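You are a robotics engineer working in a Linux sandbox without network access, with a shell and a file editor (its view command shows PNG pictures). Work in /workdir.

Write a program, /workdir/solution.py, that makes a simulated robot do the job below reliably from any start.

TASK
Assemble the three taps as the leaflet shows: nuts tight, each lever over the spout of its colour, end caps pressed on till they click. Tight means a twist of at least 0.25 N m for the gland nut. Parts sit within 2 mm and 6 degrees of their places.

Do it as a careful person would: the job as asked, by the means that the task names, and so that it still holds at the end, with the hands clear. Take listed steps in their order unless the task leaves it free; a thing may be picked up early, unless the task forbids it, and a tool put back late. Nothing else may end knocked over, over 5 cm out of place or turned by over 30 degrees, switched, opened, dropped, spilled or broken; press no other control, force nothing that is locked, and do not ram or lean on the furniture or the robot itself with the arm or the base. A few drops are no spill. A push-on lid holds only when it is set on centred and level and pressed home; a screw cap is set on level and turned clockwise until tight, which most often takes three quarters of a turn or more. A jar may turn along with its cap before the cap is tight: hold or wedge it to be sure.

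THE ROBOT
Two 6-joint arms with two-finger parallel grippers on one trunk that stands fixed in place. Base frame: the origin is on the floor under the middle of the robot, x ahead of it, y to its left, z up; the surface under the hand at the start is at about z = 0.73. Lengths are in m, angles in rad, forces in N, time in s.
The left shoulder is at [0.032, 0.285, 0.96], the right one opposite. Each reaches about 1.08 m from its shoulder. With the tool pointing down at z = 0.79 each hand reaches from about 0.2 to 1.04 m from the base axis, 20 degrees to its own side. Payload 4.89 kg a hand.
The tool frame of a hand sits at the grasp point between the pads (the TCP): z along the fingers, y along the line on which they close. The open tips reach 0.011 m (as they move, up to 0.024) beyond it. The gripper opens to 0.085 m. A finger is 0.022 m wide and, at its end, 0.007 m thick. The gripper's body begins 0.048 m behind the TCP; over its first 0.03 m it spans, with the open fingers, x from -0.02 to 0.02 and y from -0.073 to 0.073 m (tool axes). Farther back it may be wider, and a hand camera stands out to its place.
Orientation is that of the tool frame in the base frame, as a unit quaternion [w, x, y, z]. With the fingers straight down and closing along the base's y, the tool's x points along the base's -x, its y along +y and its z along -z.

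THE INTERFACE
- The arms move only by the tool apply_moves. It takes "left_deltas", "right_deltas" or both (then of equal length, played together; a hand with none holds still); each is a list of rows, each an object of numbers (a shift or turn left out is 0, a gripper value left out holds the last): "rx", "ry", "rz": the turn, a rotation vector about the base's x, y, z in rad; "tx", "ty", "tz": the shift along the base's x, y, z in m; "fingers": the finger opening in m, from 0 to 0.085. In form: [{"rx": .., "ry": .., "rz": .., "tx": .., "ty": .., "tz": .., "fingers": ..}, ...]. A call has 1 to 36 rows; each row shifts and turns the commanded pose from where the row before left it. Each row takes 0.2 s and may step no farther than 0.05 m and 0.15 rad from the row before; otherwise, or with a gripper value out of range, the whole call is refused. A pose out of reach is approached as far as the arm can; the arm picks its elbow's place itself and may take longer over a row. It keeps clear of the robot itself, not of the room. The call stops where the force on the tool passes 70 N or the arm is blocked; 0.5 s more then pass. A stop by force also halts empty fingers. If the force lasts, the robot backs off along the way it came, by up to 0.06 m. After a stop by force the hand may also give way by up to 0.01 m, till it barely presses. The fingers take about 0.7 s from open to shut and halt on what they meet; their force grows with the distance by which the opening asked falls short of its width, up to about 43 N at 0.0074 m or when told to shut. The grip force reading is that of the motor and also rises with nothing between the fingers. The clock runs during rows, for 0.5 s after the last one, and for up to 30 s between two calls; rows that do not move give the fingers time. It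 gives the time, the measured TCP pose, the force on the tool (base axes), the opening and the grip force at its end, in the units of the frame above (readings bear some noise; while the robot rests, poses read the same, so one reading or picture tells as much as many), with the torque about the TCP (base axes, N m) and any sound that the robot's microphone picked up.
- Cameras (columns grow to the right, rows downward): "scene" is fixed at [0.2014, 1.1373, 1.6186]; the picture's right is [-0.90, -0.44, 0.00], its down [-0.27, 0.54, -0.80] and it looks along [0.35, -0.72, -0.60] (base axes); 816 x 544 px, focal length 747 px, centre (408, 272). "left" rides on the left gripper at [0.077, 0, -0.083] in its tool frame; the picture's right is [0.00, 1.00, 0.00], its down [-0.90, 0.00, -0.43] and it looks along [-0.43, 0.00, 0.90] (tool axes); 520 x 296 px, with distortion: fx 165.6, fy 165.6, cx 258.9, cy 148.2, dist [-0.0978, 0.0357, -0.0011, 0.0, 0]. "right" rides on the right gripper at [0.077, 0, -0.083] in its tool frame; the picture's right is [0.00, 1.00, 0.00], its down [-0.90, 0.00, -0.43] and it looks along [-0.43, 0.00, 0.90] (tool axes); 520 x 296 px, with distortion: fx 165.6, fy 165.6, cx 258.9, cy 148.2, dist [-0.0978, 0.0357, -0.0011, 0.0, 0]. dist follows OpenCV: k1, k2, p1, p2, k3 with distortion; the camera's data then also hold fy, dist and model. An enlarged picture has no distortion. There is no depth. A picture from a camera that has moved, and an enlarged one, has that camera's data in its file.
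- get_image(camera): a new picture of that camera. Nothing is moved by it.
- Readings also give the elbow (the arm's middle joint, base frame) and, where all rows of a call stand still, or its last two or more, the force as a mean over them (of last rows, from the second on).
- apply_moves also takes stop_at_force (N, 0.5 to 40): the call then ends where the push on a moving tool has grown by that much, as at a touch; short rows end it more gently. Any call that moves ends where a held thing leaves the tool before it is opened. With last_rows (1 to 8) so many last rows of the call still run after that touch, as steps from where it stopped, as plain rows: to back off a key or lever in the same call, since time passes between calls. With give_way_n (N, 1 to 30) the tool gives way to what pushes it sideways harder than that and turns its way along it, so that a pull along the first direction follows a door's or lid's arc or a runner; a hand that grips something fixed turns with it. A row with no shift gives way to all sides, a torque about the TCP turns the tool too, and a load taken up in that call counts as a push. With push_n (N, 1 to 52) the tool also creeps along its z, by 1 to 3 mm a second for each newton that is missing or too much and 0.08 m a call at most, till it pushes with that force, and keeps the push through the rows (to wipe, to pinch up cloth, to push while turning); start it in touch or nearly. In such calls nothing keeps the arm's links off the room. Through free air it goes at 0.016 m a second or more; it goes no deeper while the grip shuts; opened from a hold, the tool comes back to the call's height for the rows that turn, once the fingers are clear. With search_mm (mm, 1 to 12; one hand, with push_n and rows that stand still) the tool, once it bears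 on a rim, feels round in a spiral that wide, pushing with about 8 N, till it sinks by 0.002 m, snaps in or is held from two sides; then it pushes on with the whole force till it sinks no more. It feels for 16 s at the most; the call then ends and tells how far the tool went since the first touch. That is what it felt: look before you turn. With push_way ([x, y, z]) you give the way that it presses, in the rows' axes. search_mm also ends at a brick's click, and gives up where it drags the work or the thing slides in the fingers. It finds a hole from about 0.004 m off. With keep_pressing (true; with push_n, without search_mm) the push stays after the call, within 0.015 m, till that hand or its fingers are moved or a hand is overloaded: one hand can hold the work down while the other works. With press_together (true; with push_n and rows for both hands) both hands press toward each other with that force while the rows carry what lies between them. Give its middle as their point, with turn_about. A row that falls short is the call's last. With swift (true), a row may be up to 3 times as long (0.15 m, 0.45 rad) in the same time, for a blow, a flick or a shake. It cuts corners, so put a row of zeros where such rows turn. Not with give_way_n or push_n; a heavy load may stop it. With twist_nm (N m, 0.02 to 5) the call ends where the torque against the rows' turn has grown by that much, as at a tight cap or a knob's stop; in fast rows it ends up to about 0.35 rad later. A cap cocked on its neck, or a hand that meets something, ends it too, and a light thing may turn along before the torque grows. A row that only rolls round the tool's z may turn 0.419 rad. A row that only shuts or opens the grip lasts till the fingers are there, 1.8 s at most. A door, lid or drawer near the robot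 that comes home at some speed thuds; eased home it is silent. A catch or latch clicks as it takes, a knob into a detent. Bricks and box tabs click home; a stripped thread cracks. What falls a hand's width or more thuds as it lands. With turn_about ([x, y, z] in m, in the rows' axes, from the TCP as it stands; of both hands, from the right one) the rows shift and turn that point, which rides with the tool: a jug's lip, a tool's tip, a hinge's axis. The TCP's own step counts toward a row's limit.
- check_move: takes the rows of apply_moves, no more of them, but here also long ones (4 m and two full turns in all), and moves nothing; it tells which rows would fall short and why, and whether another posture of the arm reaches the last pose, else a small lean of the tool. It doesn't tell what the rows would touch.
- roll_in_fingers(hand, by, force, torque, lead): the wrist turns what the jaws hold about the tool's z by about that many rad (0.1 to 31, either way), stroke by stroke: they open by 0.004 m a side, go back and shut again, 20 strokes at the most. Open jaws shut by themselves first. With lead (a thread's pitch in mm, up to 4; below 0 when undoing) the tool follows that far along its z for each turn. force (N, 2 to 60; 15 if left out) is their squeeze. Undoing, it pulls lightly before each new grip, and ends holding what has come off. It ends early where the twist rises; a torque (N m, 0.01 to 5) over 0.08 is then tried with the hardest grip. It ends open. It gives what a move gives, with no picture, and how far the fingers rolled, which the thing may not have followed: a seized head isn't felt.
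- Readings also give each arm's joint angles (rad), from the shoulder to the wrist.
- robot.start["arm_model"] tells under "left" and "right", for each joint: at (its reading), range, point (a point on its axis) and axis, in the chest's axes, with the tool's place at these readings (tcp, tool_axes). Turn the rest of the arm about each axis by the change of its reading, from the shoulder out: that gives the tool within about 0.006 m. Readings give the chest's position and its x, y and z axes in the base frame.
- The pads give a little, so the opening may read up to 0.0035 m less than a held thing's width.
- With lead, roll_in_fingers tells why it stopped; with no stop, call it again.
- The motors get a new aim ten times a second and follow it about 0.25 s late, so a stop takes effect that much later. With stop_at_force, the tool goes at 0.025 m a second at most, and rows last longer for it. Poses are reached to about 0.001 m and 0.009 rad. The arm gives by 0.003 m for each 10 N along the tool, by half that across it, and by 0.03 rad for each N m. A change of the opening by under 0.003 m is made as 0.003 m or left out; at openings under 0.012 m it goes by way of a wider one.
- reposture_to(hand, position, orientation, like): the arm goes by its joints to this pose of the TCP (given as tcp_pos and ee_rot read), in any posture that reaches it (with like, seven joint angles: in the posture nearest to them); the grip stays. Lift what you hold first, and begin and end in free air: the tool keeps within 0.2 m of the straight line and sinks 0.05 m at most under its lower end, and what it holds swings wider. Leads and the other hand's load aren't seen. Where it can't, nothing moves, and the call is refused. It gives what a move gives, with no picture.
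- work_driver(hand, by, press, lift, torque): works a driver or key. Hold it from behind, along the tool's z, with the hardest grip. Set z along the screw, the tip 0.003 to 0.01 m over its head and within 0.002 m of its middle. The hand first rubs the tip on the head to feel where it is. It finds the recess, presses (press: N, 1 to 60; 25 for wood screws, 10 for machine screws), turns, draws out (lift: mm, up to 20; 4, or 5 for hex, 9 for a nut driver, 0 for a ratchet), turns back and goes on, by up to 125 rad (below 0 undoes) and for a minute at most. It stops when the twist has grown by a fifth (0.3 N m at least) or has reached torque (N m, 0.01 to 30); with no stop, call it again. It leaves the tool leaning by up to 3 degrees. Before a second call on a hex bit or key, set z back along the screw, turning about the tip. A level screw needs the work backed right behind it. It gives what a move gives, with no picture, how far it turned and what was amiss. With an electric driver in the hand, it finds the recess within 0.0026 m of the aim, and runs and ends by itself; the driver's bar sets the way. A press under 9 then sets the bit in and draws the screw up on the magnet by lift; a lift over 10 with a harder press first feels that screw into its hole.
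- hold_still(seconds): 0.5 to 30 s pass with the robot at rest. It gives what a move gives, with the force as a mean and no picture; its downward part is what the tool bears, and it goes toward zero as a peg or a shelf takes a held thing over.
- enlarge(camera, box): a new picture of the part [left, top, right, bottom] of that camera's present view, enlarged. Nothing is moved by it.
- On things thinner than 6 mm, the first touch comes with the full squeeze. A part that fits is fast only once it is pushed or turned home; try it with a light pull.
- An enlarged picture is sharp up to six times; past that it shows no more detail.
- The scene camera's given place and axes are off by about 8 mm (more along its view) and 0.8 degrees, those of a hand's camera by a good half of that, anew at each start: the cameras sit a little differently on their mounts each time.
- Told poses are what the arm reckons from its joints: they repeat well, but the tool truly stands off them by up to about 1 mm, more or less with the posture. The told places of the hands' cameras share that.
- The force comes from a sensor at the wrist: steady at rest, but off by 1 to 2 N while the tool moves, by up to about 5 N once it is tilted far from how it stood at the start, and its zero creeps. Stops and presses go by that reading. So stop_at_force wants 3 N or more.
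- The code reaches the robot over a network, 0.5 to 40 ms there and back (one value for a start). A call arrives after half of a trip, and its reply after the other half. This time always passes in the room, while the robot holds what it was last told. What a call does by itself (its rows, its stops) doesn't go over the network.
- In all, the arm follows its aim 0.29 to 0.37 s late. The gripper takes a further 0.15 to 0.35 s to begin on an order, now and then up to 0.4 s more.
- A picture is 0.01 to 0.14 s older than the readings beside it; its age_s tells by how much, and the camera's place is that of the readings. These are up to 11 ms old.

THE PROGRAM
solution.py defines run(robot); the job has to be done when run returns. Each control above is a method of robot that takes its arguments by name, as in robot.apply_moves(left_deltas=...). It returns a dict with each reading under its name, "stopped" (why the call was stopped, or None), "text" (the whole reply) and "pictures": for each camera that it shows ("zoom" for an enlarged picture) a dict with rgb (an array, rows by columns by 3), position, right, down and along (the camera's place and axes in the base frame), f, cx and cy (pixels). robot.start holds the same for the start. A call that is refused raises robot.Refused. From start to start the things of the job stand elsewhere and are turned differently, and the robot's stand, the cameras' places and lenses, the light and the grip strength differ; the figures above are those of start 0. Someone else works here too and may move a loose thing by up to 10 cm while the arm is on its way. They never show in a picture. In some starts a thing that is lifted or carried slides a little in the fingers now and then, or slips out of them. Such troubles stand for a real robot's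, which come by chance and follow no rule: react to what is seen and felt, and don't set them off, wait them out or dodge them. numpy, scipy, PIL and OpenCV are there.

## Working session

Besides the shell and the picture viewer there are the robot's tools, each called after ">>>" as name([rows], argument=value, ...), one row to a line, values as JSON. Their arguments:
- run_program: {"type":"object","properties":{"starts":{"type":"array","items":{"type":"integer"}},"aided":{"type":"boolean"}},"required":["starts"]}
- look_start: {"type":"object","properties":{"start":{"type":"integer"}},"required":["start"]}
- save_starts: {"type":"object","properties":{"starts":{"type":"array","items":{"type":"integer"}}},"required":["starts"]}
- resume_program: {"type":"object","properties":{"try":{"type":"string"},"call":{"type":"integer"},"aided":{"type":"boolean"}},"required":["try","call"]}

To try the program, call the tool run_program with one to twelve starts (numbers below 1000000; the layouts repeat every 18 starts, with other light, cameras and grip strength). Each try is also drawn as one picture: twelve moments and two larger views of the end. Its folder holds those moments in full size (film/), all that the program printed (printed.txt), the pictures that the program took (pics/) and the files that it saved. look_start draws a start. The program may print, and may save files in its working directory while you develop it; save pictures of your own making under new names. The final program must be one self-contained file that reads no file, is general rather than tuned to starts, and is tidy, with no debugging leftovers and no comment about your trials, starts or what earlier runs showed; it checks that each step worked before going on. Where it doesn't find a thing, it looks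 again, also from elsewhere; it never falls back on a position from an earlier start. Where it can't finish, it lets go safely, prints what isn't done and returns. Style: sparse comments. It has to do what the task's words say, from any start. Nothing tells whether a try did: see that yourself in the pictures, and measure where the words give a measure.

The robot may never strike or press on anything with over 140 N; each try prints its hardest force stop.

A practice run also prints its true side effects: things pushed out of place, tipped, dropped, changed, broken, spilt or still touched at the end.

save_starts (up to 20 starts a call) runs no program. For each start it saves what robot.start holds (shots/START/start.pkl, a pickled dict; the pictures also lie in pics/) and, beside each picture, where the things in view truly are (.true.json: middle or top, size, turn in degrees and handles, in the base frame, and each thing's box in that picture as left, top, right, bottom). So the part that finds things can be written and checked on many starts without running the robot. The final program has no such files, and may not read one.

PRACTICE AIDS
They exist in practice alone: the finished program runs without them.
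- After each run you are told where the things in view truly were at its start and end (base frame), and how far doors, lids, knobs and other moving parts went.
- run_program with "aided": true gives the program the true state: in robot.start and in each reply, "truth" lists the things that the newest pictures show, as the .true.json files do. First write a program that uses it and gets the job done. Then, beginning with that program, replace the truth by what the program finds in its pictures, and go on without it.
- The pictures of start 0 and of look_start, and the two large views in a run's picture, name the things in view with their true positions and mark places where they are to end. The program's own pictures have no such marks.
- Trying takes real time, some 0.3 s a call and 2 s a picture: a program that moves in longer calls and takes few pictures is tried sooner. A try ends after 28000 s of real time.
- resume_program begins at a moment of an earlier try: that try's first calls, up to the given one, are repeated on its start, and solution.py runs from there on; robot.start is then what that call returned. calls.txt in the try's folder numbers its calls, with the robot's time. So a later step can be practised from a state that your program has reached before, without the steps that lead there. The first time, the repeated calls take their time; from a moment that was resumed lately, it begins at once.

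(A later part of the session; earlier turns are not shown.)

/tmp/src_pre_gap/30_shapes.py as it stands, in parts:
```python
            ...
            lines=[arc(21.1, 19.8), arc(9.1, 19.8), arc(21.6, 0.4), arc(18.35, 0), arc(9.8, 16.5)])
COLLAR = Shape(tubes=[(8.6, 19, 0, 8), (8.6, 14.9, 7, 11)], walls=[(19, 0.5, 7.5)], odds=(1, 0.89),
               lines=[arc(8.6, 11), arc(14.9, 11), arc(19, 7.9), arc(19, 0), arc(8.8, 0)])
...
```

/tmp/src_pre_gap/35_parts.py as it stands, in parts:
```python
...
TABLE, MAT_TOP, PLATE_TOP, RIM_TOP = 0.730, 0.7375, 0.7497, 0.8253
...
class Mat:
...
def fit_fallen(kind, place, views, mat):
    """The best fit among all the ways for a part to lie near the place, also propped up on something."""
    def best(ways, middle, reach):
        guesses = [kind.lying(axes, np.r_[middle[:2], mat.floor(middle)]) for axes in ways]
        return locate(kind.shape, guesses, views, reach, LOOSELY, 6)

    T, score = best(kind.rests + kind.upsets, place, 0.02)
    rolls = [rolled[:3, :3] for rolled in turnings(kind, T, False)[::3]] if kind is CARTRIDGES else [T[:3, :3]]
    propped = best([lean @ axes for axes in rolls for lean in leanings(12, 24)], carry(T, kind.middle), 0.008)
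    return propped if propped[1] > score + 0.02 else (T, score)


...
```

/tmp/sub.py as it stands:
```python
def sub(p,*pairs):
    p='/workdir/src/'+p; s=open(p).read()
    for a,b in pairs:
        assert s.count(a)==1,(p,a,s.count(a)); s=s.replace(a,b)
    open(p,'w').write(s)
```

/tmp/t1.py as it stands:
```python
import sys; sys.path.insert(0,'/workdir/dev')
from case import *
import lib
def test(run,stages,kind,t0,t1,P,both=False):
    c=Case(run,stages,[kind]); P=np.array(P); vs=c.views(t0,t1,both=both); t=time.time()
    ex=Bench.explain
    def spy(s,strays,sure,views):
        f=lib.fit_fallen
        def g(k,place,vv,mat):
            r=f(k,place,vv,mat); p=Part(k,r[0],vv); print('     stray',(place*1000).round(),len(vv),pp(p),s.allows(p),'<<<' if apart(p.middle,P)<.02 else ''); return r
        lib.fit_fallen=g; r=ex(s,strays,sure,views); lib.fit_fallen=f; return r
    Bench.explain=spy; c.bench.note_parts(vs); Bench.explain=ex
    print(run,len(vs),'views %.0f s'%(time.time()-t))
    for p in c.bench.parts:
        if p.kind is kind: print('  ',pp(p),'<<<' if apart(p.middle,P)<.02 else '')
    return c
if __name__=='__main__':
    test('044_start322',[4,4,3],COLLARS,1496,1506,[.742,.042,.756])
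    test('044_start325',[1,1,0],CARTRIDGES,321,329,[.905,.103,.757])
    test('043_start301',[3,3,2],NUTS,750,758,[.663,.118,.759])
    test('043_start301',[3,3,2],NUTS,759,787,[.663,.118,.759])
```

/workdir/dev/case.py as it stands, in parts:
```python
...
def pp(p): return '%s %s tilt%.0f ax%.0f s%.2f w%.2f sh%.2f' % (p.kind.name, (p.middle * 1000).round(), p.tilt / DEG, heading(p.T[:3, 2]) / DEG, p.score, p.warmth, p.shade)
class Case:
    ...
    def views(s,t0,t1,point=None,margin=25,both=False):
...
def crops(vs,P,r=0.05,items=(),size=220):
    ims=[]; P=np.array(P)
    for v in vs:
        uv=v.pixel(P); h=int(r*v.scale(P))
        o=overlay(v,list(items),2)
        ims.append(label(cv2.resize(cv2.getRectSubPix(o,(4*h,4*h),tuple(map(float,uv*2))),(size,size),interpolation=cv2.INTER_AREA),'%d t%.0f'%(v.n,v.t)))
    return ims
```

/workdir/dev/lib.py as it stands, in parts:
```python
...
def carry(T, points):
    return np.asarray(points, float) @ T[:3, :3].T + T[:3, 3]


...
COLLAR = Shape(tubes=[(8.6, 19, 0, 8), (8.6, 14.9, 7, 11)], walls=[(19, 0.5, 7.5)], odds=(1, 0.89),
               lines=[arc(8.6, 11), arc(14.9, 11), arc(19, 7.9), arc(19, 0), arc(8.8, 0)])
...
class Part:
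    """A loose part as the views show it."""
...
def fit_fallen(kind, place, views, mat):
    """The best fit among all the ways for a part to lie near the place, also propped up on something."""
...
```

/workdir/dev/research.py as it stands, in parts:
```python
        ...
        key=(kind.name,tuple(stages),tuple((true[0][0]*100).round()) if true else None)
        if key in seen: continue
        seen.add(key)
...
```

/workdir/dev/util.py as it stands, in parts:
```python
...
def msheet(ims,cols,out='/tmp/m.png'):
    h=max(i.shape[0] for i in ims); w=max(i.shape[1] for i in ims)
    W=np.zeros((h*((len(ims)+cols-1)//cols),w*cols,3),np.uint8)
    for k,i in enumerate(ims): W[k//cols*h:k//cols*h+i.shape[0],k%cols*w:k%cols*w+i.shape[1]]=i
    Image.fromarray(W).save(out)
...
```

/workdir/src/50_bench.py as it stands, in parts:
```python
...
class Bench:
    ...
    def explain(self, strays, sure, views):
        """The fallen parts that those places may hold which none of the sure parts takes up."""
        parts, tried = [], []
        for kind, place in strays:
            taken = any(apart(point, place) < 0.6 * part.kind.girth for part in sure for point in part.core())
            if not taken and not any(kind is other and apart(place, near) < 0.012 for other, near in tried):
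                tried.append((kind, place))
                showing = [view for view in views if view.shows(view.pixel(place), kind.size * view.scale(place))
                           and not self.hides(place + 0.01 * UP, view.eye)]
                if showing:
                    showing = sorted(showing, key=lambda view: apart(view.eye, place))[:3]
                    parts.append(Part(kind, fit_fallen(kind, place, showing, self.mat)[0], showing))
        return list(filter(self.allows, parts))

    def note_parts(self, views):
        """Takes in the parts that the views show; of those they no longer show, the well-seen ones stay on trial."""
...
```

```bash
cd /workdir; cat /tmp/rs0.txt /tmp/rs1.txt | cut -c1-170
```

```text
044_start320 228 cartridge [0, 0, 0] 4 views 21s later: [([718.0, 369.0, 774.0], 0), ([895.0, 418.0, 772.0], 0), ([929.0, 514.0, 774.0], 0)]
      cartridge [718. 369. 773.] tilt0 ax88 s1.38 w0.22 sh1.36 <<<
      cartridge [894. 418. 773.] tilt1 ax-142 s1.13 w0.45 sh0.50 <<<
      cartridge [944. 533. 749.] tilt96 ax53 s0.83 w0.46 sh0.44 
044_start320 344 cartridge [1, 1, 0] 4 views 11s later: [([929.0, 514.0, 774.0], 0), ([850.0, 285.0, 750.0], 91), ([751.0, 605.0, 749.0], 88)]
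      cartridge [929. 514. 774.] tilt0 ax-117 s1.26 w0.41 sh0.51 <<<
044_start320 409 cartridge [1, 1, 0] 4 views 41s later: [([850.0, 285.0, 750.0], 91), ([751.0, 605.0, 749.0], 88), ([747.0, 603.0, 774.0], 0)]
      cartridge [851. 285. 749.] tilt93 ax-88 s0.84 w0.36 sh1.07 <<<
044_start320 620 sealing ring [2, 1, 1] 4 views 21s later: [([818.0, 416.0, 742.0], 0), ([862.0, 332.0, 754.0], 90), ([777.0, 465.0, 742.0], 0)]
      sealing ring [817. 415. 741.] tilt0 ax46 s1.16 w0.04 sh0.62 <<<
      sealing ring [861. 332. 752.] tilt96 ax67 s0.87 w0.04 sh0.50 <<<
      sealing ring [810. 221. 761.] tilt96 ax3 s0.82 w-0.05 sh0.39 
      sealing ring [809. 314. 762.] tilt96 ax3 s0.79 w-0.08 sh0.59 
      sealing ring [812. 127. 763.] tilt95 ax3 s0.75 w-0.06 sh0.48 
044_start320 699 sealing ring [2, 2, 1] 4 views 15s later: [([862.0, 332.0, 754.0], 90), ([777.0, 465.0, 742.0], 0)]
      sealing ring [810. 222. 762.] tilt97 ax4 s0.86 w-0.06 sh0.38 
      sealing ring [861. 332. 752.] tilt95 ax68 s0.85 w0.04 sh0.53 <<<
      sealing ring [809. 314. 762.] tilt97 ax5 s0.71 w-0.08 sh0.62 
044_start320 977 gland nut [3, 2, 2] 4 views 9s later: [([684.0, 204.0, 748.0], 0), ([619.0, 660.0, 746.0], 18), ([705.0, 221.0, 755.0], 21)]
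      gland nut [684. 204. 747.] tilt0 ax-26 s1.09 w0.38 sh1.55 <<<
044_start320 1192 gland nut [3, 3, 2] 4 views 9s later: [([705.0, 221.0, 755.0], 21), ([634.0, 246.0, 748.0], 0), ([631.0, 142.0, 748.0], 0)]
      gland nut [705. 220. 751.] tilt163 ax-0 s1.13 w0.40 sh1.67 <<<
044_start320 1325 gland nut [3, 3, 2] 4 views 11s later: [([631.0, 142.0, 748.0], 0)]
      gland nut [630. 142. 746.] tilt180 ax179 s1.12 w0.38 sh1.96 <<<
044_start322 351 cartridge [1, 1, 0] 4 views 25s later: [([928.0, 222.0, 748.0], 90), ([681.0, 334.0, 750.0], 89), ([681.0, 327.0, 773.0], 0)]
      cartridge [695. 182. 774.] tilt0 ax-136 s0.99 w0.18 sh0.75 
      cartridge [928. 221. 747.] tilt91 ax-49 s0.93 w0.40 sh1.64 <<<
044_start322 802 gland nut [3, 2, 2] 4 views 8s later: [([693.0, 178.0, 748.0], 0), ([639.0, 425.0, 748.0], 0), ([638.0, 426.0, 747.0], 0)]
      gland nut [639. 426. 747.] tilt0 ax102 s1.08 w0.44 sh1.14 <<<
      gland nut [693. 178. 747.] tilt0 ax-35 s1.08 w0.41 sh1.88 <<<
044_start322 1003 gland nut [3, 3, 2] 4 views 7s later: [([638.0, 426.0, 747.0], 0)]
      gland nut [637. 425. 746.] tilt0 ax51 s1.05 w0.41 sh1.87 <<<
044_start322 1212 collar [3, 3, 3] 4 views 51s later: [([918.0, -126.0, 745.0], 0), ([676.0, 89.0, 744.0], 0), ([918.0, -217.0, 745.0], 0)]
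      collar [ 918. -125.  743.] tilt0 ax-29 s0.97 w-0.11 sh1.23 <<<
      collar [760.  36. 750.] tilt23 ax179 s0.93 w-0.06 sh2.11 
      collar [ 806. -112.  757.] tilt113 ax114 s0.91 w0.06 sh1.56 
      collar [ 919. -217.  743.] tilt0 ax-63 s0.85 w-0.05 sh0.76 <<<
      collar [1018.  168.  749.] tilt94 ax125 s0.83 w0.09 sh0.93 
      collar [793. 182. 767.] tilt104 ax-97 s0.76 w0.06 sh0.69 
      collar [857. 275. 755.] tilt0 ax59 s0.69 w0.04 sh0.68 
      collar [856. 169. 769.] tilt78 ax-1 s0.59 w0.04 sh0.80 
044_start322 1496 collar [4, 4, 3] 4 views 31s later: []
      collar [768. 326. 768.] tilt97 ax179 s0.94 w0.06 sh1.09 
      collar [753. 144. 769.] tilt98 ax179 s0.90 w0.06 sh0.73 
      collar [858. 270. 770.] tilt70 ax2 s0.68 w0.04 sh0.88 
      collar [766. 252. 768.] tilt98 ax179 s0.66 w0.05 sh1.35 
044_start324 233 cartridge [0, 0, 0] 4 views 32s later: [([854.0, 484.0, 773.0], 0), ([932.0, 405.0, 774.0], 0), ([798.0, 306.0, 749.0], 90)]
      cartridge [933. 406. 773.] tilt1 ax-130 s1.24 w0.47 sh0.66 <<<
      cartridge [854. 485. 773.] tilt2 ax-116 s1.09 w0.52 sh0.53 <<<
      cartridge [798. 306. 749.] tilt91 ax20 s1.00 w0.42 sh1.02 <<<
044_start324 381 cartridge [1, 1, 0] 4 views 14s later: [([885.0, 317.0, 750.0], 90), ([815.0, 404.0, 774.0], 0)]
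      cartridge [886. 316. 746.] tilt91 ax-58 s1.01 w0.33 sh1.22 <<<
044_start324 522 sealing ring [1, 1, 1] 4 views 24s later: [([726.0, 366.0, 742.0], 0), ([808.0, 575.0, 742.0], 0), ([788.0, 411.0, 742.0], 0)]
      sealing ring [726. 366. 742.] tilt0 ax-69 s1.12 w0.05 sh0.60 <<<
      sealing ring [891. 267. 741.] tilt0 ax-41 s1.02 w0.01 sh0.45 <<<
      sealing ring [752. 187. 763.] tilt92 ax21 s0.77 w0.03 sh0.70 
044_start324 610 sealing ring [2, 1, 1] 4 views 8s later: [([788.0, 411.0, 742.0], 0), ([890.0, 268.0, 742.0], 0)]
      sealing ring [788. 412. 741.] tilt0 ax109 s1.10 w0.05 sh0.53 <<<
      sealing ring [890. 267. 741.] tilt0 ax-56 s1.07 w0.03 sh0.49 <<<
044_start324 748 gland nut [2, 2, 2] 4 views 8s later: [([662.0, 475.0, 747.0], 0), ([659.0, 551.0, 748.0], 0), ([691.0, 369.0, 748.0], 0)]
      gland nut [661. 302. 747.] tilt0 ax161 s1.10 w0.39 sh2.52 <<<
      gland nut [662. 476. 747.] tilt0 ax101 s1.04 w0.42 sh1.18 <<<
044_start324 958 gland nut [3, 2, 2] 4 views 8s later: [([691.0, 369.0, 748.0], 0), ([661.0, 302.0, 748.0], 0), ([658.0, 366.0, 748.0], 0)]
      gland nut [691. 369. 747.] tilt0 ax-12 s1.09 w0.36 sh2.04 <<<
      gland nut [661. 301. 749.] tilt9 ax109 s1.09 w0.38 sh2.70 <<<
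044_start324 1170 gland nut [3, 3, 2] 4 views 6s later: [([658.0, 366.0, 748.0], 0)]
      gland nut [658. 366. 747.] tilt0 ax-37 s1.08 w0.35 sh1.66 <<<
044_start324 1594 collar [4, 4, 3] 4 views 31s later: [([626.0, 5.0, 744.0], 0)]
      collar [626.   5. 743.] tilt0 ax-0 s1.07 w0.04 sh2.47 <<<
      collar [730.   1. 767.] tilt88 ax20 s0.75 w0.03 sh1.22 
      collar [784. 119. 769.] tilt71 ax22 s0.61 w0.03 sh0.84 
044_start324 1726 lever [5, 4, 4] 4 views 41s later: [([705.0, -244.0, 744.0], 0), ([909.0, -32.0, 744.0], 0), ([775.0, 424.0, 744.0], 0)]
      lever [ 705. -244.  744.] tilt0 ax136 s1.11 w0.46 sh2.13 <<<
      lever [ 858. -345.  749.] tilt90 ax41 s0.93 w-0.02 sh1.04 
      lever [909. -32. 743.] tilt0 ax158 s0.92 w-0.41 sh1.50 <<<
      lever [575. -68. 749.] tilt92 ax-1 s0.78 w0.04 sh1.22 
      lever [788. -12. 762.] tilt98 ax-70 s0.66 w-0.06 sh0.98 
      lever [956.  -6. 742.] tilt9 ax1 s0.64 w-0.07 sh0.99 
      lever [737.  -2. 756.] tilt0 ax-145 s0.63 w-0.04 sh1.03 
044_start326 262 cartridge [1, 0, 0] 4 views 11s later: [([769.0, 448.0, 774.0], 0), ([785.0, 797.0, 774.0], 0), ([671.0, 518.0, 773.0], 0)]
      cartridge [769. 449. 773.] tilt0 ax-22 s1.27 w0.41 sh1.51 <<<
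044_start326 364 cartridge [1, 1, 0] 4 views 29s later: [([671.0, 518.0, 773.0], 0)]
      cartridge [671. 519. 774.] tilt0 ax-53 s1.40 w0.40 sh0.47 <<<
044_start326 462 sealing ring [1, 1, 1] 4 views 15s later: [([644.0, 513.0, 742.0], 0), ([702.0, 555.0, 742.0], 0), ([676.0, 481.0, 742.0], 0)]
      sealing ring [643. 513. 742.] tilt0 ax-123 s1.18 w0.06 sh0.63 <<<
      sealing ring [701. 555. 742.] tilt0 ax20 s1.17 w0.05 sh0.56 <<<
      sealing ring [734. 785. 741.] tilt0 ax82 s1.08 w0.04 sh0.44 <<<
044_start326 562 sealing ring [2, 1, 1] 4 views 20s later: [([676.0, 481.0, 742.0], 0), ([734.0, 784.0, 742.0], 0), ([718.0, 439.0, 742.0], 0)]
      sealing ring [677. 482. 741.] tilt0 ax104 s1.17 w0.06 sh0.55 <<<
      sealing ring [679. 220. 764.] tilt113 ax93 s0.81 w0.02 sh0.45 
      sealing ring [675. 312. 759.] tilt103 ax91 s0.77 w0.05 sh0.50 
      sealing ring [639. 344. 761.] tilt100 ax1 s0.75 w-0.04 sh0.41 
044_start326 668 sealing ring [2, 2, 1] 4 views 19s later: [([718.0, 439.0, 742.0], 0)]
      sealing ring [718. 439. 742.] tilt0 ax-131 s1.14 w0.04 sh0.52 <<<
      sealing ring [675. 218. 763.] tilt103 ax94 s0.88 w-0.04 sh0.25 
      sealing ring [682. 312. 765.] tilt115 ax101 s0.69 w0.03 sh0.49 
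044_start326 911 gland nut [3, 2, 2] 4 views 8s later: [([543.0, 566.0, 747.0], 0), ([536.0, 798.0, 748.0], 0), ([550.0, 480.0, 748.0], 0)]
      gland nut [537. 798. 747.] tilt0 ax-6 s1.10 w0.41 sh0.94 <<<
      gland nut [543. 567. 746.] tilt0 ax35 s1.10 w0.37 sh1.68 <<<
044_start326 1123 gland nut [3, 3, 2] 4 views 7s later: [([550.0, 480.0, 748.0], 0), ([658.0, 560.0, 748.0], 0), ([570.0, 570.0, 748.0], 0)]
      gland nut [550. 480. 745.] tilt180 ax50 s1.16 w0.40 sh2.38 <<<
044_start326 1224 gland nut [3, 3, 2] 4 views 10s later: [([658.0, 560.0, 748.0], 0), ([570.0, 570.0, 748.0], 0), ([665.0, 569.0, 748.0], 0)]
      gland nut [657. 560. 746.] tilt180 ax-149 s1.13 w0.38 sh1.50 <<<
044_start326 1399 gland nut [3, 3, 2] 4 views 11s later: [([570.0, 570.0, 748.0], 0), ([665.0, 569.0, 748.0], 0)]
      gland nut [569. 570. 746.] tilt180 ax146 s1.17 w0.38 sh3.23 <<<
044_start326 1713 gland nut [3, 3, 2] 4 views 10s later: []
      gland nut [569. 569. 746.] tilt180 ax-178 s1.12 w0.37 sh1.78 
044_start328 222 cartridge [0, 0, 0] 4 views 18s later: [([772.0, 335.0, 786.0], 0), ([871.0, 468.0, 775.0], 0), ([870.0, 561.0, 775.0], 0)]
      cartridge [771. 335. 786.] tilt0 ax-145 s1.26 w0.35 sh1.53 <<<
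      cartridge [870. 562. 774.] tilt1 ax-109 s1.19 w0.46 sh0.59 <<<
      cartridge [871. 469. 774.] tilt0 ax-134 s1.16 w0.45 sh0.66 <<<
044_start321 263 cartridge [1, 0, 0] 4 views 22s later: [([763.0, 450.0, 773.0], 0), ([848.0, 714.0, 774.0], 0)]
      cartridge [762. 450. 773.] tilt0 ax-11 s1.36 w0.15 sh3.15 <<<
044_start321 439 sealing ring [2, 1, 1] 4 views 28s later: [([602.0, 342.0, 742.0], 0), ([720.0, 761.0, 740.0], 32), ([639.0, 490.0, 741.0], 0)]
      sealing ring [602. 342. 741.] tilt0 ax41 s1.12 w0.01 sh0.50 <<<
      sealing ring [714. 229. 760.] tilt95 ax74 s0.76 w0.02 sh0.71 
      sealing ring [690. 272. 762.] tilt91 ax-12 s0.70 w-0.08 sh0.71 
044_start321 544 sealing ring [2, 2, 1] 4 views 15s later: [([639.0, 490.0, 741.0], 0)]
      sealing ring [638. 490. 742.] tilt0 ax-175 s1.19 w0.03 sh0.59 <<<
044_start321 640 gland nut [2, 2, 2] 4 views 9s later: [([606.0, 578.0, 747.0], 0), ([633.0, 653.0, 748.0], 0), ([672.0, 403.0, 748.0], 0)]
      gland nut [653. 318. 757.] tilt29 ax76 s0.92 w0.39 sh0.49 <<<
044_start321 940 gland nut [3, 2, 2] 4 views 9s later: [([672.0, 403.0, 748.0], 0), ([665.0, 380.0, 747.0], 180), ([662.0, 448.0, 760.0], 90)]
      gland nut [671. 404. 746.] tilt180 ax-133 s1.11 w0.37 sh2.67 <<<
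      gland nut [653. 319. 755.] tilt23 ax76 s1.03 w0.41 sh0.50 <<<
044_start321 1006 gland nut [3, 2, 2] 4 views 11s later: [([665.0, 380.0, 747.0], 180), ([662.0, 448.0, 760.0], 90), ([663.0, 450.0, 747.0], 0)]
      gland nut [664. 380. 746.] tilt180 ax-135 s1.20 w0.37 sh2.67 <<<
      gland nut [653. 318. 755.] tilt23 ax75 s1.03 w0.38 sh0.95 <<<
044_start321 1348 gland nut [3, 3, 2] 4 views 7s later: [([664.0, 378.0, 747.0], 0)]
      gland nut [663. 378. 746.] tilt0 ax-44 s1.10 w0.36 sh2.04 <<<
044_start321 1556 collar [3, 3, 3] 4 views 36s later: [([814.0, 118.0, 743.0], 0), ([842.0, -76.0, 744.0], 0), ([779.0, 8.0, 743.0], 0)]
      collar [813. 118. 743.] tilt0 ax-45 s1.10 w0.03 sh1.15 <<<
      collar [840. -76. 743.] tilt0 ax-33 s0.99 w-0.04 sh0.63 <<<
044_start321 1611 collar [3, 3, 3] 4 views 29s later: [([842.0, -76.0, 744.0], 0), ([779.0, 8.0, 743.0], 0), ([817.0, 117.0, 743.0], 0)]
      collar [816. 118. 745.] tilt9 ax-105 s1.11 w0.03 sh2.17 <<<
      collar [840. -76. 742.] tilt0 ax-59 s1.01 w-0.14 sh0.96 <<<
      collar [884. 220. 756.] tilt83 ax-0 s0.72 w-0.02 sh1.15 
      collar [782. 246. 770.] tilt85 ax174 s0.57 w-0.06 sh0.69 
      collar [789. 155. 764.] tilt94 ax75 s0.56 w0.02 sh1.61 
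044_start323 306 cartridge [1, 1, 0] 4 views 23s later: [([895.0, 202.0, 774.0], 0)]
      cartridge [895. 202. 774.] tilt1 ax-84 s1.16 w0.39 sh0.95 <<<
044_start323 404 sealing ring [1, 1, 1] 4 views 11s later: [([774.0, 423.0, 742.0], 0), ([914.0, 282.0, 742.0], 0), ([910.0, 253.0, 742.0], 0)]
      sealing ring [775. 423. 742.] tilt0 ax-86 s1.16 w0.04 sh0.57 <<<
      sealing ring [915. 281. 741.] tilt0 ax-53 s1.09 w0.01 sh0.49 <<<
      sealing ring [971. 350. 734.] tilt0 ax-53 s1.03 w-0.02 sh0.43 <<<
      sealing ring [763. 207. 764.] tilt116 ax81 s0.92 w0.01 sh0.55 
044_start323 500 sealing ring [2, 1, 1] 4 views 18s later: [([910.0, 253.0, 742.0], 0), ([967.0, 353.0, 741.0], 0)]
      sealing ring [910. 253. 741.] tilt0 ax-116 s1.14 w0.02 sh0.46 <<<
      sealing ring [971. 357. 734.] tilt0 ax70 s1.04 w0.02 sh0.42 <<<
      sealing ring [778.  -5. 751.] tilt120 ax86 s1.00 w-0.13 sh0.49 
      sealing ring [828. 105. 753.] tilt0 ax-168 s0.70 w0.03 sh0.72 
044_start323 604 sealing ring [2, 2, 1] 4 views 23s later: []
      sealing ring [ 985. -149.  745.] tilt85 ax39 s1.09 w-0.06 sh0.36 
      sealing ring [1005.  217.  734.] tilt2 ax38 s0.98 w0.01 sh0.39 
      sealing ring [ 914. -122.  741.] tilt0 ax144 s0.72 w-0.09 sh0.80 
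      sealing ring [829. 104. 753.] tilt0 ax-177 s0.66 w0.05 sh0.79 
044_start325 321 cartridge [1, 1, 0] 4 views 39s later: []
      cartridge [906. 104. 754.] tilt81 ax0 s0.79 w0.41 sh1.35 
044_start327 272 cartridge [1, 0, 0] 4 views 50s later: [([783.0, 727.0, 741.0], 91), ([877.0, 686.0, 742.0], 90), ([819.0, 598.0, 748.0], 89)]
      cartridge [849. 220. 747.] tilt92 ax-15 s0.88 w0.43 sh0.76 <<<
044_start327 334 cartridge [1, 0, 0] 4 views 26s later: [([877.0, 686.0, 742.0], 90), ([819.0, 598.0, 748.0], 89), ([817.0, 601.0, 773.0], 0)]
      cartridge [809. 736. 743.] tilt90 ax46 s1.15 w0.35 sh1.05 
044_start327 635 cartridge [1, 1, 0] 4 views 32s later: [([851.0, 226.0, 750.0], 90), ([816.0, 519.0, 749.0], 89), ([814.0, 520.0, 774.0], 0)]
      cartridge [851. 226. 749.] tilt91 ax-16 s0.91 w0.37 sh2.06 <<<
044_start327 813 sealing ring [1, 1, 1] 4 views 13s later: [([705.0, 477.0, 742.0], 0), ([748.0, 411.0, 742.0], 0), ([851.0, 294.0, 742.0], 0)]
      sealing ring [748. 410. 742.] tilt0 ax-87 s1.19 w0.05 sh0.60 <<<
      sealing ring [705. 477. 741.] tilt0 ax179 s1.16 w0.05 sh0.62 <<<
      sealing ring [851. 293. 741.] tilt0 ax-49 s1.12 w0.03 sh0.50 <<<
044_start327 981 gland nut [2, 2, 2] 4 views 8s later: [([505.0, 84.0, 740.0], 0), ([561.0, 566.0, 748.0], 0), ([510.0, 309.0, 745.0], 10)]
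      gland nut [562. 566. 746.] tilt0 ax-34 s1.09 w0.37 sh1.85 <<<
      gland nut [512. 307. 741.] tilt12 ax-168 s1.09 w0.39 sh1.60 <<<
044_start329 306 cartridge [1, 1, 0] 4 views 30s later: [([872.0, 377.0, 755.0], 82), ([775.0, 431.0, 774.0], 0)]
      cartridge [872. 376. 753.] tilt91 ax90 s0.95 w0.34 sh2.18 <<<
      cartridge [871.  87. 760.] tilt97 ax180 s0.71 w0.31 sh0.93 
      cartridge [715. 310. 774.] tilt0 ax32 s0.69 w0.20 sh0.60 
      cartridge [871. 213. 761.] tilt98 ax180 s0.64 w0.29 sh1.28 
044_start329 614 gland nut [2, 2, 2] 4 views 9s later: [([637.0, 534.0, 749.0], 0), ([710.0, 305.0, 748.0], 0), ([777.0, 309.0, 758.0], 30)]
      gland nut [711. 305. 747.] tilt0 ax-35 s1.10 w0.33 sh1.85 <<<
      gland nut [637. 535. 748.] tilt0 ax57 s1.07 w0.38 sh0.90 <<<
      gland nut [776. 309. 757.] tilt150 ax-90 s0.91 w0.45 sh0.65 <<<
044_start329 830 gland nut [3, 2, 2] 4 views 11s later: [([777.0, 309.0, 758.0], 30), ([778.0, 412.0, 748.0], 0), ([757.0, 192.0, 756.0], 27)]
      gland nut [801. 187. 759.] tilt0 ax-5 s1.13 w0.33 sh1.42 
      gland nut [777. 310. 756.] tilt150 ax-89 s0.83 w0.42 sh0.67 <<<
044_start329 1117 gland nut [3, 2, 2] 4 views 14s later: [([757.0, 192.0, 756.0], 27), ([679.0, 191.0, 748.0], 0), ([732.0, 372.0, 749.0], 0)]
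      gland nut [774. 413. 747.] tilt180 ax-153 s1.11 w0.31 sh2.93 
      gland nut [755. 190. 754.] tilt24 ax-179 s0.98 w0.33 sh0.55 <<<
044_start329 1622 gland nut [3, 3, 2] 4 views 10s later: []
      gland nut [679.  91. 745.] tilt180 ax127 s1.17 w0.22 sh3.05 
044_start331 222 cartridge [0, 0, 0] 4 views 40s later: [([811.0, 372.0, 773.0], 0), ([864.0, 368.0, 774.0], 0), ([958.0, 494.0, 774.0], 0)]
      cartridge [865. 367. 773.] tilt1 ax-155 s1.28 w0.40 sh2.10 <<<
      cartridge [958. 494. 773.] tilt1 ax-122 s1.05 w0.53 sh0.75 <<<
      cartridge [810. 372. 774.] tilt0 ax-60 s1.04 w0.46 sh1.12 <<<
      cartridge [701. 178. 776.] tilt25 ax54 s0.77 w0.18 sh0.59 
      cartridge [868. 255. 761.] tilt96 ax177 s0.60 w0.32 sh1.40 
044_start331 488 sealing ring [2, 2, 1] 4 views 15s later: [([826.0, 394.0, 743.0], 0)]
      sealing ring [826. 394. 742.] tilt0 ax-86 s1.15 w0.09 sh0.64 <<<
      sealing ring [941. 169. 741.] tilt0 ax137 s0.79 w0.03 sh0.80 
044_start331 597 gland nut [2, 2, 2] 4 views 6s later: [([698.0, 634.0, 748.0], 0), ([700.0, 175.0, 748.0], 0), ([690.0, 299.0, 749.0], 0)]
      gland nut [690. 299. 747.] tilt180 ax-34 s1.08 w0.40 sh3.02 <<<
      gland nut [700. 174. 747.] tilt0 ax-104 s1.07 w0.40 sh2.60 <<<
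044_start331 965 gland nut [3, 3, 2] 4 views 8s later: [([668.0, 135.0, 748.0], 0), ([668.0, 134.0, 749.0], 0), ([668.0, 133.0, 748.0], 0)]
      gland nut [668. 134. 746.] tilt180 ax174 s1.10 w0.43 sh1.61 <<<
044_start331 1404 gland nut [3, 3, 2] 4 views 11s later: []
      gland nut [667. 133. 746.] tilt180 ax-164 s1.12 w0.40 sh2.12 
```

```bash
cd /workdir && pkill -f research.py; grep -n "" runs/044_start322*/trace.txt | awk -F: '$1>0' | grep -A22 "DRAG" | cut -c1-190 | head -60
```

```text
361:  1475   DRAG left collar [759.9  37.3 752.6] tilt31 yaw-0 s1.14 w-0.08 sh1.88 z [   0.    0. -100.] facing -30 shift [-84.3  50.1   0. ]
362:  1482     {'stop_at_force': 5} tcp [749.   35.4 794.6] F [ 0.9 -0.5  0.4] o 0.0 g 29 
363:  1484     {'stop_at_force': 4} tcp [749.2  35.3 779.6] F [ 0.8 -0.4  0. ] o 0.0 g 29 
364:  1492     {'push_n': 6} tcp [668.4  84.3 762. ] F [ 6.3 -4.7  6.5] o 0.0 g 27 
365:  1493   dragged collar [679.5  86.7 743. ] tilt0 yaw4 s1.14 w-0.08 sh1.88
366:  1496   measured collar [691.6  97.1 745.6] tilt90 yaw-17 s0.11 w-0.09 sh1.15 [-0.0, 0.16] moved 13.8 FAIL
367:  1496 TROUBLE Missing('the collar is not where it was', array([0.7, 0.1, 0.7])) 
368:  1496 SEARCH [679.5  86.7 743. ] 0
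369:  1506 parts: 14 mat [802.5 194.2] [349.7 918.2] leaflet [-260.  210.]
370:  1506      collar [753.9 194.3 756.7] tilt59 yaw179 s0.88 w0.05 sh1.14
371:  1506      collar [755.2 289.6 756.9] tilt59 yaw179 s0.86 w0.05 sh1.09
372:  1506      collar [754.5 224.3 756.6] tilt59 yaw179 s0.84 w0.06 sh1.17
373:  1506      collar [755.8 321.4 757.1] tilt59 yaw179 s0.84 w0.05 sh1.10
374:  1506      collar [616.3  73.  748.7] tilt98 yaw179 s0.75 w0.06 sh1.04
375:  1506      collar [857.4 274.9 755.1] tilt0 yaw-0 s0.69 w0.04 sh0.68
376:  1506      collar [615.5  30.5 748.8] tilt98 yaw179 s0.66 w0.06 sh1.10
377:  1506      collar [797.6 179.7 770. ] tilt91 yaw67 s0.57 w0.27 sh0.52
378:  1506      lever [939.3  37.9 743.4] tilt0 yaw94 s1.09 w-0.36 sh1.54
379:  1506      lever [ 835.8 -247.5  744. ] tilt0 yaw-151 s1.05 w0.52 sh2.12
380:  1506      lever [ 818.9 -110.2  744. ] tilt0 yaw-66 s0.95 w0.07 sh1.76
381:  1506      end cap [687.7 -18.9 742.8] tilt0 yaw-0 s0.89 w0.05 sh2.67
382:  1506      end cap [ 700.4 -235.9  742.7] tilt0 yaw0 s0.87 w-0.08 sh1.83
383:  1506      end cap [686.4 -98.9 742.7] tilt0 yaw-0 s0.86 w0.07 sh1.71
```

```bash
cd /workdir && cat > /tmp/t6.py <<'E'
import sys; sys.path.insert(0,'/tmp')
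from t1 import *
c=test('044_start322',[4,4,3],COLLARS,1496,1506,[.742,.042,.756])
P=np.array([.742,.042,.756]); vs=c.views(1496,1520,P)
T,s=fit_fallen(COLLARS,P,vs[:3],c.bench.mat); print(pp(Part(COLLARS,T,vs[:3])))
msheet(crops(vs[:4],P,0.04,[(COLLAR,T)],300)+crops(vs[:4],P,0.04,(),300),4)
E
python3 /tmp/t6.py
```

```text
     stray [683. -95. 736.] 2 collar [686. -99. 749.] tilt14 ax101 s0.40 w0.02 sh0.90 False 
     stray [686. -18. 736.] 3 collar [687. -19. 747.] tilt13 ax63 s0.37 w0.05 sh0.91 True 
     stray [738.  44. 736.] 2 collar [746.  42. 756.] tilt107 ax-17 s0.48 w-0.07 sh1.24 True <<<
     stray [863.  38. 750.] 1 collar [843.  48. 769.] tilt90 ax-91 s0.80 w0.01 sh0.87 False 
     stray [866.  73. 750.] 1 collar [866.  93. 769.] tilt91 ax-82 s0.27 w0.34 sh1.35 False 
     stray [779. 159. 750.] 2 collar [753. 149. 769.] tilt98 ax179 s0.90 w0.06 sh0.69 True 
     stray [779.  58. 750.] 2 collar [775.  38. 773.] tilt72 ax-91 s0.54 w0.05 sh0.98 False 
     stray [773. 139. 750.] 2 collar [753. 144. 769.] tilt98 ax179 s0.90 w0.06 sh0.73 True 
     stray [866. 145. 750.] 1 collar [850. 129. 768.] tilt91 ax128 s0.61 w0.40 sh0.93 False 
     stray [773. 254. 750.] 1 collar [766. 252. 768.] tilt98 ax179 s0.66 w0.05 sh1.35 True 
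     stray [867. 256. 750.] 1 collar [858. 270. 770.] tilt70 ax2 s0.68 w0.04 sh0.88 True 
     stray [769. 326. 750.] 1 collar [768. 326. 768.] tilt97 ax179 s0.94 w0.06 sh1.09 True 
044_start322 3 views 30 s
   collar [768. 326. 768.] tilt97 ax179 s0.94 w0.06 sh1.09 
   collar [753. 144. 769.] tilt98 ax179 s0.90 w0.06 sh0.73 
   collar [858. 270. 770.] tilt70 ax2 s0.68 w0.04 sh0.88 
   collar [766. 252. 768.] tilt98 ax179 s0.66 w0.05 sh1.35 
collar [763.  63. 769.] tilt98 ax179 s0.68 w0.05 sh1.62
```

View /tmp/m.png

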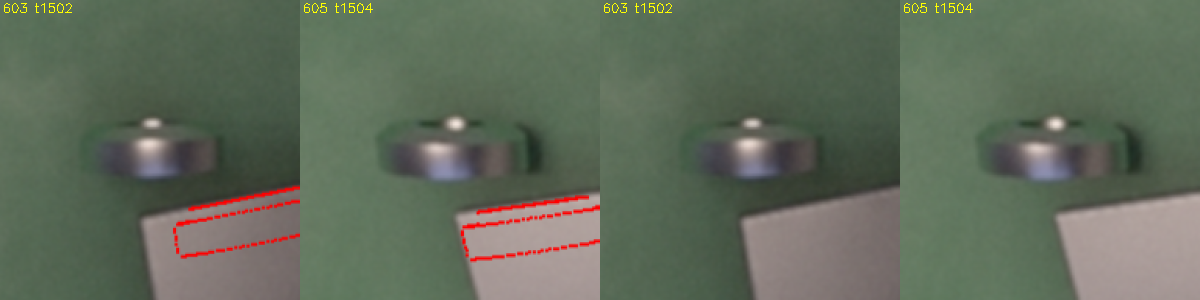

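```bash
cd /workdir && python3 - <<'E'
import sys; sys.path.insert(0,'/tmp')
from sub import sub
sub('35_parts.py',
('best(kind.rests + kind.upsets, place, 0.02)','best(kind.rests + kind.upsets, place, 0.45 * kind.size)'),
('carry(T, kind.middle), 0.008)','carry(T, kind.middle), 0.2 * kind.size)'))
sub('50_bench.py',
('''                    parts.append(Part(kind, fit_fallen(kind, place, showing, self.mat)[0], showing))
''','''                    parts.append(Part(kind, fit_fallen(kind, place, showing, self.mat)[0], showing))
                    if parts[-1].sideways and place[2] == PLATE_TOP:
                        parts[-1].score = 0.3 + 0.5 * parts[-1].score  # the bar's own edges fit nearly as well
'''))
sub('30_shapes.py',('odds=(1, 0.89)','odds=(1.3, 0.89)'))
E
dev/build.sh dev/trace.py; python3 /tmp/t6.py; sed -i 's/        if key in seen: continue/        if key in seen or len(sys.argv)>3 and not re.search(sys.argv[3],kind.name): continue/' dev/research.py
(timeout 500 python3 dev/research.py '044_start32[0-4]*' 0 'ring|collar|lever' > /tmp/rs0.txt 2>&1 & timeout 500 python3 dev/research.py '044_start32[0-4]*' 1 'ring|collar|lever' > /tmp/rs1.txt 2>&1; wait); cat /tmp/rs0.txt /tmp/rs1.txt | cut -c1-120
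```

```text
     stray [683. -95. 736.] 2 collar [686. -99. 749.] tilt14 ax101 s0.40 w0.02 sh0.90 False 
     stray [686. -18. 736.] 3 collar [687. -19. 747.] tilt13 ax63 s0.37 w0.05 sh0.91 True 
     stray [738.  44. 736.] 2 collar [741.  43. 755.] tilt90 ax169 s0.56 w-0.07 sh1.58 True <<<
     stray [863.  38. 750.] 1 collar [846.  42. 768.] tilt96 ax-106 s0.71 w0.02 sh0.91 False 
     stray [866.  73. 750.] 1 collar [861.  65. 770.] tilt69 ax-26 s0.92 w0.02 sh1.02 True 
     stray [779. 159. 750.] 2 collar [778. 168. 766.] tilt78 ax76 s0.48 w0.05 sh1.09 True 
     stray [779.  58. 750.] 2 collar [791.  70. 770.] tilt85 ax28 s0.46 w0.05 sh1.09 True 
     stray [773. 139. 750.] 2 collar [764. 134. 770.] tilt82 ax-1 s0.97 w0.06 sh1.57 True 
     stray [866. 145. 750.] 1 collar [853. 149. 768.] tilt105 ax144 s0.70 w0.04 sh0.97 True 
     stray [773. 254. 750.] 1 collar [766. 252. 769.] tilt82 ax-1 s0.91 w0.06 sh1.35 True 
     stray [867. 256. 750.] 1 collar [856. 267. 770.] tilt79 ax-2 s1.12 w0.04 sh0.81 True 
     stray [769. 326. 750.] 1 collar [768. 326. 768.] tilt97 ax179 s1.22 w0.06 sh1.09 True 
044_start322 3 views 27 s
   collar [768. 326. 768.] tilt97 ax179 s0.91 w0.06 sh1.09 
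   collar [856. 267. 770.] tilt79 ax-2 s0.86 w0.04 sh0.81 
   collar [764. 134. 770.] tilt82 ax-1 s0.79 w0.06 sh1.57 
   collar [766. 252. 769.] tilt82 ax-1 s0.76 w0.06 sh1.35 
   collar [853. 149. 768.] tilt105 ax144 s0.65 w0.04 sh0.97 
   collar [741.  43. 755.] tilt90 ax169 s0.56 w-0.07 sh1.58 <<<
collar [741.  43. 755.] tilt90 ax169 s0.56 w-0.07 sh1.58
044_start320 620 sealing ring [2, 1, 1] 4 views 22s later: [([818.0, 416.0, 742.0], 0), ([862.0, 332.0, 754.0], 90), ([7
      sealing ring [817. 415. 741.] tilt0 ax46 s1.16 w0.04 sh0.62 <<<
      sealing ring [861. 332. 752.] tilt96 ax67 s0.87 w0.04 sh0.50 <<<
044_start320 699 sealing ring [2, 2, 1] 4 views 15s later: [([862.0, 332.0, 754.0], 90), ([777.0, 465.0, 742.0], 0)]
      sealing ring [862. 334. 753.] tilt87 ax72 s0.88 w0.03 sh0.54 <<<
044_start322 1212 collar [3, 3, 3] 4 views 49s later: [([918.0, -126.0, 745.0], 0), ([676.0, 89.0, 744.0], 0), ([918.0, 
      collar [ 805. -112.  757.] tilt65 ax-65 s1.18 w0.06 sh1.62 
      collar [ 918. -125.  743.] tilt0 ax-29 s0.97 w-0.11 sh1.23 <<<
      collar [ 915. -212.  756.] tilt90 ax-56 s0.94 w-0.03 sh1.01 <<<
      collar [760.  36. 750.] tilt23 ax179 s0.93 w-0.06 sh2.11 
      collar [795. 181. 771.] tilt69 ax75 s0.80 w0.13 sh0.65 
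      collar [857. 275. 755.] tilt0 ax59 s0.69 w0.04 sh0.68 
      collar [865. 185. 769.] tilt60 ax22 s0.67 w0.04 sh1.16 
      collar [1017.  180.  749.] tilt89 ax-60 s0.65 w0.09 sh1.89 
      collar [801.  89. 767.] tilt92 ax84 s0.61 w-0.37 sh0.86 
      collar [849.  39. 770.] tilt87 ax85 s0.58 w0.03 sh0.73 
      collar [771. 246. 767.] tilt94 ax-1 s0.58 w0.06 sh1.23 
      collar [767. 144. 766.] tilt91 ax179 s0.56 w0.06 sh1.34 
044_start322 1496 collar [4, 4, 3] 4 views 27s later: []
      collar [768. 326. 768.] tilt97 ax179 s0.91 w0.06 sh1.09 
      collar [856. 267. 770.] tilt79 ax-2 s0.86 w0.04 sh0.81 
      collar [764. 134. 770.] tilt82 ax-1 s0.79 w0.06 sh1.57 
      collar [766. 252. 769.] tilt82 ax-1 s0.76 w0.06 sh1.35 
      collar [853. 149. 768.] tilt105 ax144 s0.65 w0.04 sh0.97 
      collar [741.  43. 755.] tilt90 ax169 s0.56 w-0.07 sh1.58 
044_start324 522 sealing ring [1, 1, 1] 4 views 19s later: [([726.0, 366.0, 742.0], 0), ([808.0, 575.0, 742.0], 0), ([78
      sealing ring [726. 366. 742.] tilt0 ax-69 s1.12 w0.05 sh0.60 <<<
      sealing ring [891. 267. 741.] tilt0 ax-41 s1.02 w0.01 sh0.45 <<<
044_start324 610 sealing ring [2, 1, 1] 4 views 8s later: [([788.0, 411.0, 742.0], 0), ([890.0, 268.0, 742.0], 0)]
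      sealing ring [788. 412. 741.] tilt0 ax109 s1.10 w0.05 sh0.53 <<<
      sealing ring [890. 267. 741.] tilt0 ax-56 s1.07 w0.03 sh0.49 <<<
044_start324 1594 collar [4, 4, 3] 4 views 26s later: [([626.0, 5.0, 744.0], 0)]
      collar [626.   5. 743.] tilt0 ax-0 s1.07 w0.04 sh2.47 <<<
      collar [757. 218. 768.] tilt112 ax-160 s0.98 w0.04 sh0.93 
      collar [ 730. -169.  757.] tilt91 ax-65 s0.68 w0.03 sh2.25 
      collar [784. 123. 770.] tilt83 ax20 s0.64 w0.03 sh0.82 
      collar [702.  78. 765.] tilt92 ax-167 s0.63 w0.04 sh1.20 
      collar [672. 162. 765.] tilt88 ax20 s0.56 w0.05 sh1.19 
044_start324 1726 lever [5, 4, 4] 4 views 28s later: [([705.0, -244.0, 744.0], 0), ([909.0, -32.0, 744.0], 0), ([775.0, 
      lever [ 705. -244.  744.] tilt0 ax136 s1.11 w0.46 sh2.13 <<<
      lever [ 857. -344.  749.] tilt90 ax41 s0.93 w-0.02 sh1.04 
      lever [909. -32. 743.] tilt0 ax158 s0.92 w-0.41 sh1.50 <<<
      lever [575. -68. 749.] tilt92 ax-1 s0.78 w0.04 sh1.22 
      lever [956.  -6. 742.] tilt9 ax1 s0.64 w-0.07 sh0.99 
      lever [737.  -2. 756.] tilt0 ax-145 s0.63 w-0.04 sh1.03 
      lever [788. -12. 762.] tilt98 ax-70 s0.63 w-0.06 sh0.98 
044_start321 439 sealing ring [2, 1, 1] 4 views 26s later: [([602.0, 342.0, 742.0], 0), ([720.0, 761.0, 740.0], 32), ([6
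      sealing ring [602. 342. 741.] tilt0 ax41 s1.12 w0.01 sh0.50 <<<
044_start321 544 sealing ring [2, 2, 1] 4 views 14s later: [([639.0, 490.0, 741.0], 0)]
      sealing ring [638. 490. 742.] tilt0 ax-175 s1.19 w0.03 sh0.59 <<<
044_start321 1556 collar [3, 3, 3] 4 views 38s later: [([814.0, 118.0, 743.0], 0), ([842.0, -76.0, 744.0], 0), ([779.0, 
      collar [813. 118. 743.] tilt0 ax-45 s1.10 w0.03 sh1.15 <<<
      collar [840. -76. 743.] tilt0 ax-33 s0.99 w-0.04 sh0.63 <<<
      collar [625. 220. 768.] tilt81 ax81 s0.72 w0.03 sh0.90 
      collar [782. 171. 773.] tilt99 ax-110 s0.61 w-0.15 sh1.75 
      collar [747. 272. 770.] tilt98 ax-104 s0.59 w-0.05 sh1.16 
044_start321 1611 collar [3, 3, 3] 4 views 28s later: [([842.0, -76.0, 744.0], 0), ([779.0, 8.0, 743.0], 0), ([817.0, 11
      collar [816. 118. 745.] tilt9 ax-105 s1.11 w0.03 sh2.17 <<<
      collar [840. -76. 742.] tilt0 ax-59 s1.01 w-0.14 sh0.96 <<<
      collar [884. 220. 756.] tilt83 ax-0 s0.93 w-0.02 sh1.15 
      collar [779. 175. 769.] tilt88 ax76 s0.67 w0.02 sh0.97 
044_start323 404 sealing ring [1, 1, 1] 4 views 12s later: [([774.0, 423.0, 742.0], 0), ([914.0, 282.0, 742.0], 0), ([91
      sealing ring [775. 423. 742.] tilt0 ax-86 s1.16 w0.04 sh0.57 <<<
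      sealing ring [915. 281. 741.] tilt0 ax-53 s1.09 w0.01 sh0.49 <<<
      sealing ring [971. 350. 734.] tilt0 ax-53 s1.03 w-0.02 sh0.43 <<<
044_start323 500 sealing ring [2, 1, 1] 4 views 19s later: [([910.0, 253.0, 742.0], 0), ([967.0, 353.0, 741.0], 0)]
      sealing ring [910. 253. 741.] tilt0 ax-116 s1.14 w0.02 sh0.46 <<<
      sealing ring [971. 357. 734.] tilt0 ax70 s1.04 w0.02 sh0.42 <<<
      sealing ring [778.  -5. 751.] tilt120 ax86 s1.00 w-0.13 sh0.49 
      sealing ring [828. 105. 753.] tilt0 ax-168 s0.70 w0.03 sh0.72 
044_start323 604 sealing ring [2, 2, 1] 4 views 21s later: []
      sealing ring [ 985. -149.  745.] tilt85 ax39 s1.09 w-0.06 sh0.36 
      sealing ring [1000.  215.  742.] tilt111 ax23 s0.97 w-0.02 sh0.34 
      sealing ring [ 914. -122.  741.] tilt0 ax144 s0.72 w-0.09 sh0.80 
      sealing ring [829. 104. 753.] tilt0 ax-177 s0.66 w0.05 sh0.79 
```

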